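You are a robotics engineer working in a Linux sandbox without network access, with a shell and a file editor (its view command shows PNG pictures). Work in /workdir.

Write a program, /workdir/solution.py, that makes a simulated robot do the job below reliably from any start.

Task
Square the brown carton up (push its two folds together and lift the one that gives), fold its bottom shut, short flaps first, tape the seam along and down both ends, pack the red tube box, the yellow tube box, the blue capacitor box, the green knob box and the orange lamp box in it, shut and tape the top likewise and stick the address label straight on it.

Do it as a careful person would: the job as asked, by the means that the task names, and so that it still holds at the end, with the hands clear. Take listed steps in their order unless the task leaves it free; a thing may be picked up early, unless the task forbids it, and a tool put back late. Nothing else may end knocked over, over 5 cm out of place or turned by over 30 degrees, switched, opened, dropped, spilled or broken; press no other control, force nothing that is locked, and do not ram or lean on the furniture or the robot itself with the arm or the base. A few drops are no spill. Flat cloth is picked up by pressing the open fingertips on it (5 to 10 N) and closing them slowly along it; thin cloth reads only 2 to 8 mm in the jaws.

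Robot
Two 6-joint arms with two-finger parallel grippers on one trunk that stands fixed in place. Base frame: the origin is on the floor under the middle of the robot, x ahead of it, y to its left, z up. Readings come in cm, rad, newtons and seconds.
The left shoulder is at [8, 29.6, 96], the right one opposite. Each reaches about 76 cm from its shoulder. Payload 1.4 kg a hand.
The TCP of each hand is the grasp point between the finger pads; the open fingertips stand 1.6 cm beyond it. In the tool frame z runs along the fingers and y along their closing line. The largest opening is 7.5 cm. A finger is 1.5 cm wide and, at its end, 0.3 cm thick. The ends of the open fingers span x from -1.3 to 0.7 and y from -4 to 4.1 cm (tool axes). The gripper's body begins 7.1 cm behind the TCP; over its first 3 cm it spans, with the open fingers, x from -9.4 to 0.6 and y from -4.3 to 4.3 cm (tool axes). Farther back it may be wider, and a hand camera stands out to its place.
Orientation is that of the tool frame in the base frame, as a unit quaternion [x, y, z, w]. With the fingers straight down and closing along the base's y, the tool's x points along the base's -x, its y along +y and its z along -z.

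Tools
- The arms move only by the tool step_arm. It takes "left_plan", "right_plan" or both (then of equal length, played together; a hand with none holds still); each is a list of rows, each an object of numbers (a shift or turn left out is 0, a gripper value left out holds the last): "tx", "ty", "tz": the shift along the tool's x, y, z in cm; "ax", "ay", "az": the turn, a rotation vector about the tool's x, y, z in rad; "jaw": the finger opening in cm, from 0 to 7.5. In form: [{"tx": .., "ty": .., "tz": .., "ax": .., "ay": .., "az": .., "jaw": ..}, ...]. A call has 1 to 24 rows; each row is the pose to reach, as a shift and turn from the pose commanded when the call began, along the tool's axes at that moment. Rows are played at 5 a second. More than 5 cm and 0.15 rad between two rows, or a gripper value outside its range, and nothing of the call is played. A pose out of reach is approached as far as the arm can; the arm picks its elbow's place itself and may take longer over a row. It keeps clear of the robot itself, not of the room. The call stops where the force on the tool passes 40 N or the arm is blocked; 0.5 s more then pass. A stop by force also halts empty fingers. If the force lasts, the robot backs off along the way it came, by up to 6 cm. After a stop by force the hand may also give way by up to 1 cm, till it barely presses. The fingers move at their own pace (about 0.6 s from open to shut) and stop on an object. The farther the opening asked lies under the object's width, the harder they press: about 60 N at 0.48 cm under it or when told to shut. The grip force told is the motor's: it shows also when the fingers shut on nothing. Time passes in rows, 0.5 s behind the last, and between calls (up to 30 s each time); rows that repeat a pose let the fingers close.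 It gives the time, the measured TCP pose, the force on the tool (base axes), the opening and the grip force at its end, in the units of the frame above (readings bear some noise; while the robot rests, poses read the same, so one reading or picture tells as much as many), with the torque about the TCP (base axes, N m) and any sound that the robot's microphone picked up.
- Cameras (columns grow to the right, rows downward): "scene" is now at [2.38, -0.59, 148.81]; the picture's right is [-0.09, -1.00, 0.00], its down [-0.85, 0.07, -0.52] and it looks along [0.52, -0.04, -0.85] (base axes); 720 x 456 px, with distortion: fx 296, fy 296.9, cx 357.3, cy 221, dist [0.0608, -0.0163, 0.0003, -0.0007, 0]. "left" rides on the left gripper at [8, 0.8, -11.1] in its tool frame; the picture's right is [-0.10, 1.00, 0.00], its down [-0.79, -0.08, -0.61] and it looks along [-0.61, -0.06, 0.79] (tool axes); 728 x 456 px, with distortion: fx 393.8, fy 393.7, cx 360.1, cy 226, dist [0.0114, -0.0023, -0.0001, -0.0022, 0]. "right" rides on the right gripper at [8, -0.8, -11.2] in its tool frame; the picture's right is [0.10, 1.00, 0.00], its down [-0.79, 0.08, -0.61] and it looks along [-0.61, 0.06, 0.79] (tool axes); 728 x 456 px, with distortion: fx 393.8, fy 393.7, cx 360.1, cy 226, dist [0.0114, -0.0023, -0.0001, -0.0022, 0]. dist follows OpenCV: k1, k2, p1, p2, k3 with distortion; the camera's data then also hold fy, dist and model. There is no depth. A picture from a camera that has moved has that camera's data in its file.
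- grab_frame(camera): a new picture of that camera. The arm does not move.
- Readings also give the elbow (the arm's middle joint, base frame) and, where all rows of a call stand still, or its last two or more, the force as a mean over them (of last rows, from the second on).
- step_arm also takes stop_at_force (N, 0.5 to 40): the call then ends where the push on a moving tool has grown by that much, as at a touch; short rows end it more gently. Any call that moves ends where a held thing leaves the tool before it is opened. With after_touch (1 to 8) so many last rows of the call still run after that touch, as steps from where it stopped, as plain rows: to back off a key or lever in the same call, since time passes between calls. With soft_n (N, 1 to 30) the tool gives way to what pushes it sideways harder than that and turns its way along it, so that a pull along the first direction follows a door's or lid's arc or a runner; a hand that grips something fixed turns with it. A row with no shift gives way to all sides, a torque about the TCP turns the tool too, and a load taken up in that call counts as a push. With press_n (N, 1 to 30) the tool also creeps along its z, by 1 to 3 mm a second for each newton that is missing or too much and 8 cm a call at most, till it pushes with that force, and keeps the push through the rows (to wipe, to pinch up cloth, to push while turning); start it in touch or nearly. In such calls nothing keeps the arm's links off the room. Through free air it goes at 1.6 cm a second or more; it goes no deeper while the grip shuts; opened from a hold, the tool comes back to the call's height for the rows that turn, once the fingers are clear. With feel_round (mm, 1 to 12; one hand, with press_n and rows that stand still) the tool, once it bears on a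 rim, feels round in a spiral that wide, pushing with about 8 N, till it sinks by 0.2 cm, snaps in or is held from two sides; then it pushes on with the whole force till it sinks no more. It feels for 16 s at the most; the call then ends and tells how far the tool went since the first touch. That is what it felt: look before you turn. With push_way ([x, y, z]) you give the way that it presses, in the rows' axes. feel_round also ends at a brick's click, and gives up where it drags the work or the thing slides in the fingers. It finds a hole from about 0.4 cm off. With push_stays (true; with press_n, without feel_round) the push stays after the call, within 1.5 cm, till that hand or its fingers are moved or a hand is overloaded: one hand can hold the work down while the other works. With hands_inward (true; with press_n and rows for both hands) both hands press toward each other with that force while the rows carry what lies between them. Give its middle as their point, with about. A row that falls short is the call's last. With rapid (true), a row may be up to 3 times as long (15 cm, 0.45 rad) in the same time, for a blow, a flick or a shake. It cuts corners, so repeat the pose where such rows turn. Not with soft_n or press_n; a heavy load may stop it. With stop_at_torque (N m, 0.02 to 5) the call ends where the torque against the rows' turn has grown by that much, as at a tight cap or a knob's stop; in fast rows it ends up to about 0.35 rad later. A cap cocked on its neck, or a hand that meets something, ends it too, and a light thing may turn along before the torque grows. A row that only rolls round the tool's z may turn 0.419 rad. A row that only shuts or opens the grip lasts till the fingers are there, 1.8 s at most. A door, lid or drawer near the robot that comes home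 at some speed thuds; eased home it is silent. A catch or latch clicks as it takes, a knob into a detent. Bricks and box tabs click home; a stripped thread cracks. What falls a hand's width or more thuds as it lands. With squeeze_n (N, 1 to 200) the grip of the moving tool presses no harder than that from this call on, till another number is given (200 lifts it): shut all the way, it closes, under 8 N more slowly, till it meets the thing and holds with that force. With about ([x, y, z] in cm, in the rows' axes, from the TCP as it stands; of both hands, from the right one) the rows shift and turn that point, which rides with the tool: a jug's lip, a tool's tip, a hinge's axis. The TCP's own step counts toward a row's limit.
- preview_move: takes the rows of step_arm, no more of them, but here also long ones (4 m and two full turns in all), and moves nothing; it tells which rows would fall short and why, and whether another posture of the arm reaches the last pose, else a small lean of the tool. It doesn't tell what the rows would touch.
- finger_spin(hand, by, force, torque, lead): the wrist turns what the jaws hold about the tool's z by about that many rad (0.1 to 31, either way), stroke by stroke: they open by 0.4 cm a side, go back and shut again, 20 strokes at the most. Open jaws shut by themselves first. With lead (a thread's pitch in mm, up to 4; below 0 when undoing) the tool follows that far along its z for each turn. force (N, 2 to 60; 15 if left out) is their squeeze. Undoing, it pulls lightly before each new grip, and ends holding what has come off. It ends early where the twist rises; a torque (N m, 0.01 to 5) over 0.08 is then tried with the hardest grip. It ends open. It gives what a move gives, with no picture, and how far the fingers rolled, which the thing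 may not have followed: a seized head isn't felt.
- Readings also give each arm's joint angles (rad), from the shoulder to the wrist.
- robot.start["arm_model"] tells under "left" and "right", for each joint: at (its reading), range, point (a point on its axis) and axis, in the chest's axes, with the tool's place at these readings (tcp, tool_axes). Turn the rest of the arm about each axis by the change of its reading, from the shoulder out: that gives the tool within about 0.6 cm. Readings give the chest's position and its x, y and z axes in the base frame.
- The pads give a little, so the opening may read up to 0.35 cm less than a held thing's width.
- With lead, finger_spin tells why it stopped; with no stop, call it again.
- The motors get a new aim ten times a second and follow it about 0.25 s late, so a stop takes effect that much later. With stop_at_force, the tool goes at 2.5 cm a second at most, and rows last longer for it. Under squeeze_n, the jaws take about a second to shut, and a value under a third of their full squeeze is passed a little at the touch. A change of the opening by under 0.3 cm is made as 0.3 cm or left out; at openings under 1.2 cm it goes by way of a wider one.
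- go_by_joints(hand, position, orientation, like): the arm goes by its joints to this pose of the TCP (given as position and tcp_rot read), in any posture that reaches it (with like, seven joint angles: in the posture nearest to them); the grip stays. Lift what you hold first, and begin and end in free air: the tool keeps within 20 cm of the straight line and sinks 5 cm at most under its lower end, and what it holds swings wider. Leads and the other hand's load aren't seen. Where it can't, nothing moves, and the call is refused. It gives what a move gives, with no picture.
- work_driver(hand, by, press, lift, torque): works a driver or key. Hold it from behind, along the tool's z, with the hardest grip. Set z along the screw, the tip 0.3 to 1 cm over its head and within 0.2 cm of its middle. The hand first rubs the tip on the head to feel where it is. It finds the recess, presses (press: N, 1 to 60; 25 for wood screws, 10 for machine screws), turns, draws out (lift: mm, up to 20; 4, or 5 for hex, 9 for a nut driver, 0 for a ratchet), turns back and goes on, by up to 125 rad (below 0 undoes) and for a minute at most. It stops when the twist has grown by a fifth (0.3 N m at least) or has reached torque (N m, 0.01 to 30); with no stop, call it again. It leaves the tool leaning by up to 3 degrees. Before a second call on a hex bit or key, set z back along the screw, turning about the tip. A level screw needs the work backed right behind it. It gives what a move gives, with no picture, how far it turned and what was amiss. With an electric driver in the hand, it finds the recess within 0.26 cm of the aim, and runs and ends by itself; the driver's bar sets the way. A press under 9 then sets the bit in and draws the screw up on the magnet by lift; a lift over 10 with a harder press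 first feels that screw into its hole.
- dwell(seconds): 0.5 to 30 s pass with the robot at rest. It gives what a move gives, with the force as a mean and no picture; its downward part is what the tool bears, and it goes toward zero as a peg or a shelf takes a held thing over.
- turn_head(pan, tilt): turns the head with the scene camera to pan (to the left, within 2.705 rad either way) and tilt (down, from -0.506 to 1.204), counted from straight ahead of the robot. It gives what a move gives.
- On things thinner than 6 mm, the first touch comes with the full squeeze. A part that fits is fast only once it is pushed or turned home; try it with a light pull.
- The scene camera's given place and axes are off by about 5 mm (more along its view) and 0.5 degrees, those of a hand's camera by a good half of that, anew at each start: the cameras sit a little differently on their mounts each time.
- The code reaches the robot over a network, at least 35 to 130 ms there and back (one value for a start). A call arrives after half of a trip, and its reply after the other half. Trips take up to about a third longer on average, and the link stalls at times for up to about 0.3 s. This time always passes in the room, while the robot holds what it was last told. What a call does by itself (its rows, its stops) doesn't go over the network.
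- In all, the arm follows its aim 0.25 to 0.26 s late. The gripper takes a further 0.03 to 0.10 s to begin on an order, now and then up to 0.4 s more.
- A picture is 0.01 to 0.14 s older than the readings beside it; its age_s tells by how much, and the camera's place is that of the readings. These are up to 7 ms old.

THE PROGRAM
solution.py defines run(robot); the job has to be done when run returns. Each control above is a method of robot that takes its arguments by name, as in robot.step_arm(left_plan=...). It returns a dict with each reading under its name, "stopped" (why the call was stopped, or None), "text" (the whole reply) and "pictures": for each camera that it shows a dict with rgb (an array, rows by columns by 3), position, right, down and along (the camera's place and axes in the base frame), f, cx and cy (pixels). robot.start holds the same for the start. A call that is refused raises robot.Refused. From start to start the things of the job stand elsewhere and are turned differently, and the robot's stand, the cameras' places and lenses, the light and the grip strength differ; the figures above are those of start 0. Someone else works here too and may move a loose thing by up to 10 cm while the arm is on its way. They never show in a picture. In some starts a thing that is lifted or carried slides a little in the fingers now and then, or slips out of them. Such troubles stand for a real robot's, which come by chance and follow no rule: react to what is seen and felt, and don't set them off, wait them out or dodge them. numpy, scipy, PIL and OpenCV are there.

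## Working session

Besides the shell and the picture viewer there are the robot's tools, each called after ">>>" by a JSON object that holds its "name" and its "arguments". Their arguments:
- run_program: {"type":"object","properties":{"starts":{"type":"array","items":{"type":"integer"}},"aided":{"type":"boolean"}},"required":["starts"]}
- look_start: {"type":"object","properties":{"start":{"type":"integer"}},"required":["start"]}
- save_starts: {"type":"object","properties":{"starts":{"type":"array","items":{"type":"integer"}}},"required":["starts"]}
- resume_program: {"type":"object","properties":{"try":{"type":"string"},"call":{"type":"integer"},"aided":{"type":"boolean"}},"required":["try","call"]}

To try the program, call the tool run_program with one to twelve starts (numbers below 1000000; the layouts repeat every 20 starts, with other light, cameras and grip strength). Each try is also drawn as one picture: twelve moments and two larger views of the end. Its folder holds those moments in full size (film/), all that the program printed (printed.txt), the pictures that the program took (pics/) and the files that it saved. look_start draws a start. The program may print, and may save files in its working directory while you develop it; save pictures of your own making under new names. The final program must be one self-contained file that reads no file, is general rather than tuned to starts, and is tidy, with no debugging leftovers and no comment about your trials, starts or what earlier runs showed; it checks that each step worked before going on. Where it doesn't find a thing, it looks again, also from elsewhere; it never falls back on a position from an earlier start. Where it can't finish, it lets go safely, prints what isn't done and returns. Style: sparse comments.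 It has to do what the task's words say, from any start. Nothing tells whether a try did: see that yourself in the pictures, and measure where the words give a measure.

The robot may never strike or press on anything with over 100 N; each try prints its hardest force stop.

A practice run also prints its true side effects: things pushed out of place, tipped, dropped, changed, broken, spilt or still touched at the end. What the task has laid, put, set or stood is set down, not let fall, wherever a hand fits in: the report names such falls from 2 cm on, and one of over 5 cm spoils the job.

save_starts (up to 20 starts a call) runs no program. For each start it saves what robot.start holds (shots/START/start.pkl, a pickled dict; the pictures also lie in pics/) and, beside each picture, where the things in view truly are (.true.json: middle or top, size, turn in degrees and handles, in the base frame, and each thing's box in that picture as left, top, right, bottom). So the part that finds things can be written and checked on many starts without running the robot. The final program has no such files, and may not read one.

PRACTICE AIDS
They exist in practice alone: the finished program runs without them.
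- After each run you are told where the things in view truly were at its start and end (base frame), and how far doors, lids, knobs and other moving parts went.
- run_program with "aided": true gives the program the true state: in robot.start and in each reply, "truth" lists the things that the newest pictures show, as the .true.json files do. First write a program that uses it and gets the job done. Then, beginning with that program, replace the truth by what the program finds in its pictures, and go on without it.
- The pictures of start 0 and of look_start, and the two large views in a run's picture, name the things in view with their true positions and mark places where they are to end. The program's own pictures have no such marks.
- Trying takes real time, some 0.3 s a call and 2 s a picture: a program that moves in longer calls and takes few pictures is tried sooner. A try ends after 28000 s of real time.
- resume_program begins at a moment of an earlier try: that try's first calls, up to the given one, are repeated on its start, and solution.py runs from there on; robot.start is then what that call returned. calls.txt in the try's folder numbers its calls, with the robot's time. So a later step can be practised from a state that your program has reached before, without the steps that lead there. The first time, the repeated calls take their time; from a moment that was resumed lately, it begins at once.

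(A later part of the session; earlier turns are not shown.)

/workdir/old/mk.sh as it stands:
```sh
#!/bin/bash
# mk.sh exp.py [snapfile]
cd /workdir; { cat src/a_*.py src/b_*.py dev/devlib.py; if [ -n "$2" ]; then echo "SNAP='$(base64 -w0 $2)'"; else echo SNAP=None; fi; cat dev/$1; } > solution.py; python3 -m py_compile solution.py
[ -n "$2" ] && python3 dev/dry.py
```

```bash
cd /workdir; cat dev/x4.py; cat dev/mk.sh; wc -l src/*
```

```text
def script(job):
    job.fetch_far_boxes = lambda: None
    old = Body.track
    def track(s, *a, **k):
        old(s, *a, **k); SPY.grab_frame(camera='scene'); c = JOB.carton
        ts = [(x['now'] if 'back' not in n else 180 - x['now']) for n, x in SPY.seen.items() if 'now' in x and n.endswith('wall')]
        P, R = s.right.target; f = SPY.seen.get('brown carton')
        log('#%d' % SPY.n, where().split(':')[-1], 'L', (s.left.tip - TABLE * Z)[1:].round(2).tolist(), 'R', (s.right.tip - TABLE * Z).round(2).tolist(), 'e', (s.right.tip - P - TIP * R[:, 2]), 'f', s.left.force.round()[1:], s.right.force.round()[1:], 'w %.2f' % s.right.width, 'th', ts[:1], f and f['centre'])
    Body.track = track
    job.square_up()
#!/bin/bash
# mk.sh [-f] | [script-lines|file.py [snapfile]]
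cd /workdir
if [ "$1" == "-f" ]; then cat src/[a-e]_*.py > solution.py
else { cat src/[a-d]_*.py dev/live.py; if [ -n "$2" ]; then echo "SNAP='$(base64 -w0 $2)'"; else echo SNAP=None; fi
 if [ -f "$1" ]; then cat $1; elif [ -n "$1" ]; then echo "def script(job):"; echo "    $1"; fi; } > solution.py; fi
python3 -m py_compile solution.py
  122 src/a_geom.py
  289 src/b_arm.py
  389 src/c_sight.py
  893 src/d_job.py
   14 src/e_run.py
 1707 total
```

```bash
cd /workdir; cat src/a_geom.py src/b_arm.py
```

```text
import copy
from dataclasses import dataclass, replace
from itertools import product

import cv2
import numpy as np
from scipy.ndimage import map_coordinates
from scipy.optimize import least_squares
from scipy.spatial.transform import Rotation

X, Y, Z = np.eye(3)
DOWN = np.diag([-1.0, 1.0, -1.0])
TIP = 1.6
TABLE = 74.0


class Failed(Exception):
    pass


def vec(*v):
    return np.array(v, float)


def unit(v):
    return np.asarray(v, float) / np.linalg.norm(v)


def turn(v):
    return Rotation.from_rotvec(v).as_matrix()


def rotvec(R):
    return Rotation.from_matrix(R).as_rotvec()


def rx(deg):
    c, s = np.cos(np.radians(deg)), np.sin(np.radians(deg))
    return np.array([[1, 0, 0], [0, c, -s], [0, s, c]])


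def ry(deg):
    c, s = np.cos(np.radians(deg)), np.sin(np.radians(deg))
    return np.array([[c, 0, s], [0, 1, 0], [-s, 0, c]])


def rz(deg):
    c, s = np.cos(np.radians(deg)), np.sin(np.radians(deg))
    return np.array([[c, -s, 0], [s, c, 0], [0, 0, 1]])


def axes(z, x=None, y=None):
    """Frame with this z and the nearest x or y."""
    z = unit(z)
    if x is not None:
        y = unit(np.cross(z, x))
    x = unit(np.cross(y, z))
    return np.column_stack([x, np.cross(z, x), z])


def wrap(deg, period=360):
    return (deg + period / 2) % period - period / 2


def tip(point, R):
    """Tool pose that puts the fingertips at a point."""
    return np.asarray(point, float) - TIP * R[:, 2], R


def compose(a, b):
    return a[0] + a[1] @ b[0], a[1] @ b[1]


def inverse(pose):
    return -pose[1].T @ pose[0], pose[1].T


def raised(pose, cm):
    return pose[0] + cm * Z, pose[1]


def blend(a, b, share):
    return a[0] + (b[0] - a[0]) * share, turn(rotvec(b[1] @ a[1].T) * share) @ a[1]


def heading(R):
    return np.degrees(np.arctan2(R[1, 0], R[0, 0]))


def block(x, y, yaw, half_x, half_y, height=0):
    """An upright block on the table: centre, axes and half sizes."""
    return vec(x, y, TABLE + height / 2), rz(yaw), vec(half_x, half_y, height / 2)


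def apart(a, b):
    """Gap between two blocks, seen from above."""
    (P, R, h), (Q, S, k) = a, b
    ways = np.vstack([unit(v * vec(1, 1, 0)) for v in (R[:, 0], R[:, 1], S[:, 0], S[:, 1])])
    return (np.abs(ways @ (P - Q)) - np.abs(ways @ R) @ h - np.abs(ways @ S) @ k).max()


def cuboid(xs, ys, zs):
    return np.array([[x, y, z] for x in xs for y in ys for z in zs], float)


def cylinder(x, y, radius, zs):
    return np.array([[x + radius * np.cos(a), y + radius * np.sin(a), z] for a in np.arange(24) * np.pi / 12 for z in zs])


def placed(pose, points):
    return pose[0] + points @ pose[1].T


def around(pose, points):
    """The block round some points of a pose's frame."""
    low, high = points.min(0), points.max(0)
    return placed(pose, (low + high) / 2), pose[1], (high - low) / 2


def steps(a, b, n):
    """n values from a (left out) to b."""
    return list(np.linspace(a, b, n + 1)[1:])


# ---------------------------------------------------------------- arms

UPPER, FORE, BEND, WRIST = 26.4, 25.225, 0.2404, 7.38
HAND = vec(4.4, 0, 16.68)
LIMITS = np.array([[-2.58, 3.01], [-1.53, 2.05], [0.45, 3.05], [-1.535, 1.535], [0.04, 3.10], [-2.059, 2.059]])
SPARE = 0.035
FRICTION = np.radians([0.38, 1.35, 1.0, 1.15, 1.25, 1.15])
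DROOP = np.radians([0, -0.15, -0.2, 0, 0, 0])
STIFFNESS = vec(80, 80, 80, 10, 10, 10)
FINGER = np.array([[-0.3, 0.2, 0.9, 0.8], [-1.3, 0.4, -1.3, 1.6], [-1.5, 0.6, -4, 1.9], [-4.8, 0.6, -4.5, 1.9]])
PALM = np.array([[x, y, -8, 2.4] for x in (-1.4, -7.4) for y in (-2.4, 2.4)] + [[-4.4, 0, -12, 3.3], [-4.4, 0, -15, 3.3]]
                + [[9, 0, -12.3, 2.3], [5, 0, -13, 1.4], [1.5, 0, -13, 1.4]])
HOME = vec(0, -0.6, 1.9, 0.6, 1.57, 0)


class Arm:
    """Joint angles are as read; poses are true ones, that is, corrected by offset and bias."""

    def __init__(self, side):
        self.side = side
        self.sign = -1 if side == 'left' else 1
        self.base = vec(6, -30 * self.sign, 96)
        self.offset, self.bias = np.zeros(6), np.zeros(3)
        self.trim = np.zeros(6)
        self.way = np.zeros(6)
        self.load = self.weight = self.cargo = None
        self.busy = False
        self.held = np.zeros((0, 4))

    def chain(self, q):
        s, d = self.sign, np.degrees(q)
        R1 = rz(s * d[0])
        shoulder = self.base + 2 * R1[:, 0]
        elbow = shoulder + UPPER * R1 @ ry(d[1])[:, 2]
        pitch = elbow + FORE * R1 @ ry(d[1] + d[2] - np.degrees(BEND))[:, 2]
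        R4 = R1 @ ry(d[1] + d[2] + d[3])
        wrist = pitch + WRIST * R4[:, 2]
        R = R4 @ rx(s * (d[4] - 90)) @ rz(s * d[5])
        points = np.array([self.base, shoulder, elbow, pitch, wrist, wrist])
        spins = np.array([s * Z, R1[:, 1], R1[:, 1], R1[:, 1], s * R4[:, 0], s * R[:, 2]])
        return wrist + R @ HAND, R, points, spins

    def pose(self, q=None):
        P, R = self.chain((self.q if q is None else q) + self.offset)[:2]
        return P + self.bias, R

    def solve(self, P, R):
        """Joints for a pose and their least distance from a limit (negative: out of reach)."""
        s = self.sign
        w = P - R @ HAND - self.base - self.bias
        yaw = np.arctan2(w[1], w[0])
        M = rz(-np.degrees(yaw)) @ R
        lean = np.arctan2(M[0, 2], M[2, 2])
        r, h = np.hypot(w[0], w[1]) - 2 - WRIST * np.sin(lean), w[2] - WRIST * np.cos(lean)
        c = (r * r + h * h - UPPER ** 2 - FORE ** 2) / (2 * UPPER * FORE)
        bend = np.arccos(np.clip(c, -1, 1))
        q2 = np.arctan2(r, h) - np.arctan2(FORE * np.sin(bend), UPPER + FORE * np.cos(bend))
        q4 = wrap(lean - q2 - bend - BEND, 2 * np.pi)
        q = vec(s * yaw, q2, bend + BEND, q4, np.pi / 2 - s * np.arcsin(np.clip(M[1, 2], -1, 1)),
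                s * np.arctan2(M[1, 0], M[1, 1])) - self.offset
        return q, min((q - LIMITS[:, 0]).min(), (LIMITS[:, 1] - q).min()) - max(0, c - 1)

    def joints(self, P, R):
        """Joints for a pose; at a limit the fingertips keep their place and the hand leans a little."""
        q, room = self.solve(P, R)
        if room > SPARE:
            return q

        def miss(q):
            P1, R1 = self.pose(q)
            return np.r_[P1 - P + TIP * (R1 - R)[:, 2], 3 * rotvec(R1 @ R.T)]
        low, high = LIMITS[:, 0] + SPARE, LIMITS[:, 1] - SPARE
        fit = least_squares(miss, np.clip(q, low + 1e-6, high - 1e-6), bounds=(low, high), ftol=1e-4)
        if np.linalg.norm(fit.fun) > 0.6:
            raise Failed(f'the {self.side} hand cannot reach {np.round(P)}')
        return fit.x

    def balls(self, q):
        """Centres and radii of balls that cover the arm and what it holds."""
        P, R, (_, _, elbow, pitch, wrist, _), spins = self.chain(q + self.offset)
        fingers = [FINGER * vec(1, s, 1, 1) + vec(0, s * self.width / 2, 0, 0) for s in (-1, 1)]
        hand = np.vstack(fingers + [PALM, self.held])
        knee = pitch + turn(BEND * spins[2]) @ (elbow - pitch)
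        motor = -self.sign * spins[4]
        links = np.vstack([elbow, np.linspace(knee, pitch, 6), (pitch + wrist) / 2 + 3 * motor, np.linspace(wrist, wrist + 6 * motor, 3)])
        return np.vstack([P + hand[:, :3] @ R.T, links]) + self.bias, np.r_[hand[:, 3], [4.5] * 7, [3.6] * 4]

    def hand(self, swing, lean, roll=0):
        """Leans the fingers forward, swings them inward and rolls them, mirrored for the two arms."""
        return rz(self.sign * swing) @ ry(-lean) @ rz(self.sign * roll) @ DOWN

    def yielding(self, q, force, point):
        """How far the joints give while the tool exerts a force at a point of its own frame."""
        P, R, points, spins = self.chain(q + self.offset)
        return (np.cross(P + R @ point - points, force) * spins).sum(1) / 100 / STIFFNESS

    def command(self, q):
        """Motor aim that brings the joints to q against friction and load."""
        step = q - self.goal
        self.way = np.where(np.abs(step) > 5e-4, np.sign(step), self.way)
        self.goal = q
        aim = q + FRICTION * self.way + DROOP + self.trim
        for load in (self.load, self.weight):
            if load is not None:
                aim = aim + self.yielding(q, *load)
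        return np.clip(aim, LIMITS[:, 0] - vec(0, 0, 0.1, 0, 0, 0), LIMITS[:, 1])

    def read(self, reply):
        k = self.side + '_'
        self.q = np.delete(reply[k + 'joint angles'], 2)
        self.force = np.array(reply[k + 'contact_force'])
        self.width = reply[k + 'grip_width']

    def rest(self):
        self.aim, self.goal = self.q.copy(), self.q.copy()
        self.way, self.trim = np.zeros(6), np.zeros(6)

    @property
    def target(self):
        return self.pose(self.goal)

    @property
    def tip(self):
        P, R = self.pose()
        return P + TIP * R[:, 2]


class Body:
    def __init__(self, robot):
        self.robot = robot
        self.left, self.right = self.arms = Arm('left'), Arm('right')
        self.room = {'platform': (vec(0, 0, 80), np.eye(3), vec(17.5, 43.5, 6.3)),
                     'mast': (vec(-3, 0, 125), np.eye(3), vec(4, 4, 40)),
                     'table': (vec(60, 0, TABLE - 10), np.eye(3), vec(50, 70, 10))}
        self.heard = ''
        self.note(robot.start)
        for arm in self.arms:
            arm.rest()

    def note(self, reply):
        for arm in self.arms:
            arm.read(reply)
        self.heard += ''.join(line for line in reply['text'].splitlines() if line.startswith('heard'))
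        return reply

    def drive(self, aims, jaws=None, **options):
        """Plays lists of motor aims."""
        n = max(map(len, aims.values()))
        rows = {arm: [arm.aim] for arm in aims}
        for k in range(n):
            ends = {arm: (rows[arm][-1], a[min(k, len(a) - 1)]) for arm, a in aims.items()}
            parts = 1
            for arm, (a, b) in ends.items():
                (P0, R0), (P1, R1) = arm.chain(a)[:2], arm.chain(b)[:2]
                parts = max(parts, int(np.linalg.norm(P1 - P0) / 4.7) + 1,
                            int(np.linalg.norm(rotvec(R0.T @ R1)) / 0.143) + 1)
            for arm, (a, b) in ends.items():
                rows[arm] += steps(a, b, parts)
        for first in range(1, len(next(iter(rows.values()))), 24):
            plans = {}
            for arm, qs in rows.items():
                start = inverse(arm.chain(arm.aim)[:2])
                plan = plans[arm.side + '_plan'] = []
                for q in qs[first:first + 24]:
                    P, R = compose(start, arm.chain(q)[:2])
                    plan.append(dict(zip(('tx', 'ty', 'tz', 'ax', 'ay', 'az'), np.r_[P, rotvec(R)].tolist())))
                    if jaws and arm in jaws:
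                        plan[-1]['jaw'] = float(jaws[arm])
                    arm.aim = q
            stopped = self.note(self.robot.step_arm(**plans, **options))['stopped']
            if stopped:
                for arm in self.arms:
                    arm.rest()
                raise Failed(stopped)

    def track(self, frames, jaws=None, at=vec(0, 0, TIP), **options):
        """Plays one frame a row; a frame gives for each arm a pose and the force to exert at a tool point."""
        joints = [{arm: arm.joints(*pose) for arm, (pose, _) in frame.items()} for frame in frames]
        aims = {arm: [] for arm in frames[0]}
        for frame, qs in zip(frames, joints):
            for arm, (_, force) in frame.items():
                arm.load = None if force is None else (force, at)
                aims[arm].append(arm.command(qs[arm]))
        self.drive(aims, jaws, **options)

    def glide(self, goals, speed=2.0, jaws=None, **options):
        """Straight lines to poses, at about speed cm a row and without any force."""
        starts = {arm: arm.target for arm in goals}
        n = 1 + int(max(max(np.linalg.norm(goals[arm][0] - P) / speed,
                            np.linalg.norm(rotvec(goals[arm][1] @ R.T)) / min(0.12, 0.06 * speed))
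                        for arm, (P, R) in starts.items()))
        self.track([{arm: (blend(starts[arm], goals[arm], s), None) for arm in goals} for s in steps(0, 1, n)],
                   jaws, **options)

    def move(self, arm, *poses, **options):
        for pose in poses:
            self.glide({arm: pose}, **options)

    def shift(self, arm, by, **options):
        P, R = arm.target
        self.glide({arm: (P + by, R)}, **options)

    def press(self, forces, rows=5, at=vec(0, 0, TIP)):
        """Changes the forces that the hands exert where they stand."""
        old = {arm: arm.load[0] if arm.load else np.zeros(3) for arm in forces}
        self.track([{arm: (arm.target, old[arm] + (force - old[arm]) * s) for arm, force in forces.items()}
                    for s in steps(0, 1, rows)], at=at)

    def settle(self, *arms, rounds=2):
        """Removes what is left of the joints' lag, in free air."""
        for _ in range(rounds):
            aims = {}
            for arm in arms:
                miss = arm.goal - arm.q
                off = np.abs(miss) > np.radians([0.08, 0.12, 0.12, 0.25, 0.3, 0.6])
                if off.any():
                    arm.trim = arm.trim + miss * off * np.where(miss * arm.way < 0, 0.5, 1)
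                    arm.way = np.where(off, np.sign(miss), arm.way)
                    aims[arm] = [arm.command(arm.goal)]
            if aims:
                self.drive(aims)

    def jaws(self, openings, **options):
        self.drive({arm: [arm.aim] for arm in openings}, openings, **options)

    def wait(self, seconds):
        self.note(self.robot.dwell(seconds=seconds))

    def gauge(self, arm, without=()):
        """A function that tells how far the arm is from everything else at given joints."""
        centres, frames, halves = map(np.array, zip(*(v for k, v in self.room.items() if k not in without)))
        other = self.left if arm is self.right else self.right
        others, sizes = other.balls(other.goal)

        def clearance(q):
            points, radii = arm.balls(q)
            d = np.abs((points - centres[:, None]) @ frames) - halves[:, None]
            to_blocks = np.linalg.norm(np.maximum(d, 0), axis=2) + np.minimum(d.max(2), 0)
            to_other = np.linalg.norm(points - others[:, None], axis=2) - sizes[:, None]
            return (np.vstack([to_blocks, to_other]) - radii).min()
        return clearance

    def route(self, arm, goal):
        """Joint angles along a clear way to the goal."""
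        clearance, start = self.gauge(arm), arm.goal
        first, last = clearance(start), clearance(goal)

        def line(a, b):
            return steps(a, b, int(np.abs(b - a) @ vec(12, 11, 9, 7, 6, 5)) + 1)

        def clear(q):
            return clearance(q) > min(3, first - 0.3 + slope * np.abs(q - start).sum(), last - 0.3 + slope * np.abs(q - goal).sum())

        rng = np.random.default_rng(0)
        for spread, slope in ((0, 3), (0.15, 3), (0.3, 3), (0, 1.5), (0.15, 1.5), (0.3, 1.5), (0.5, 1.5), (0.5, 0.7), (0.8, 0.7)):
            ways = []
            for k in range(150 if spread else 1):
                vias = np.array([start, goal] if k % 2 else [(start + goal) / 2])
                vias += spread * rng.normal(size=vias.shape) * vec(0.6, 0.7, 0.8, 1, 1, 1) * (k % 3 > 0)
                vias += min(2 * spread, 1) * rng.random() ** 2 * (HOME - vias) * vec(0, 1, 1, 1, 1, 0)
                vias = np.clip(vias, LIMITS[:, 0] + 0.12, LIMITS[:, 1] - 0.12)
                stops = [start, *vias, goal]
                if all(map(clear, vias)):
                    ways.append([q for a, b in zip(stops, stops[1:]) for q in line(a, b)])
            for way in sorted(ways, key=len):
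                if all(map(clear, way[1::3] + way[2::3] + way[::3])):
                    return way
        raise Failed(f'no clear way for the {arm.side} arm')

    def travel(self, arm, goal, jaw=None):
        """Takes an arm to a pose or to joint angles, round whatever is in the way."""
        goal = arm.joints(*goal) if isinstance(goal, tuple) else goal
        arm.trim, arm.load = np.zeros(6), None
        if jaw is not None and jaw < arm.width - 0.3:
            self.jaws({arm: jaw})
        if np.abs(goal - arm.goal).max() > 1e-3:
            self.drive({arm: [arm.command(q) for q in self.route(arm, goal)]})
        if jaw is not None and jaw > arm.width + 0.3:
            self.jaws({arm: jaw})

    def jump(self, arm, q):
        """Goes by joints, which also fixes the commanded pose absolutely."""
        P, R = arm.chain(q)[:2]
        self.note(self.robot.go_by_joints(hand=arm.side, position=P.tolist(), like=np.insert(q, 2, 0).tolist(),
                                          orientation=Rotation.from_matrix(R).as_quat().tolist()))
        arm.rest()
        arm.aim = q.copy()
```

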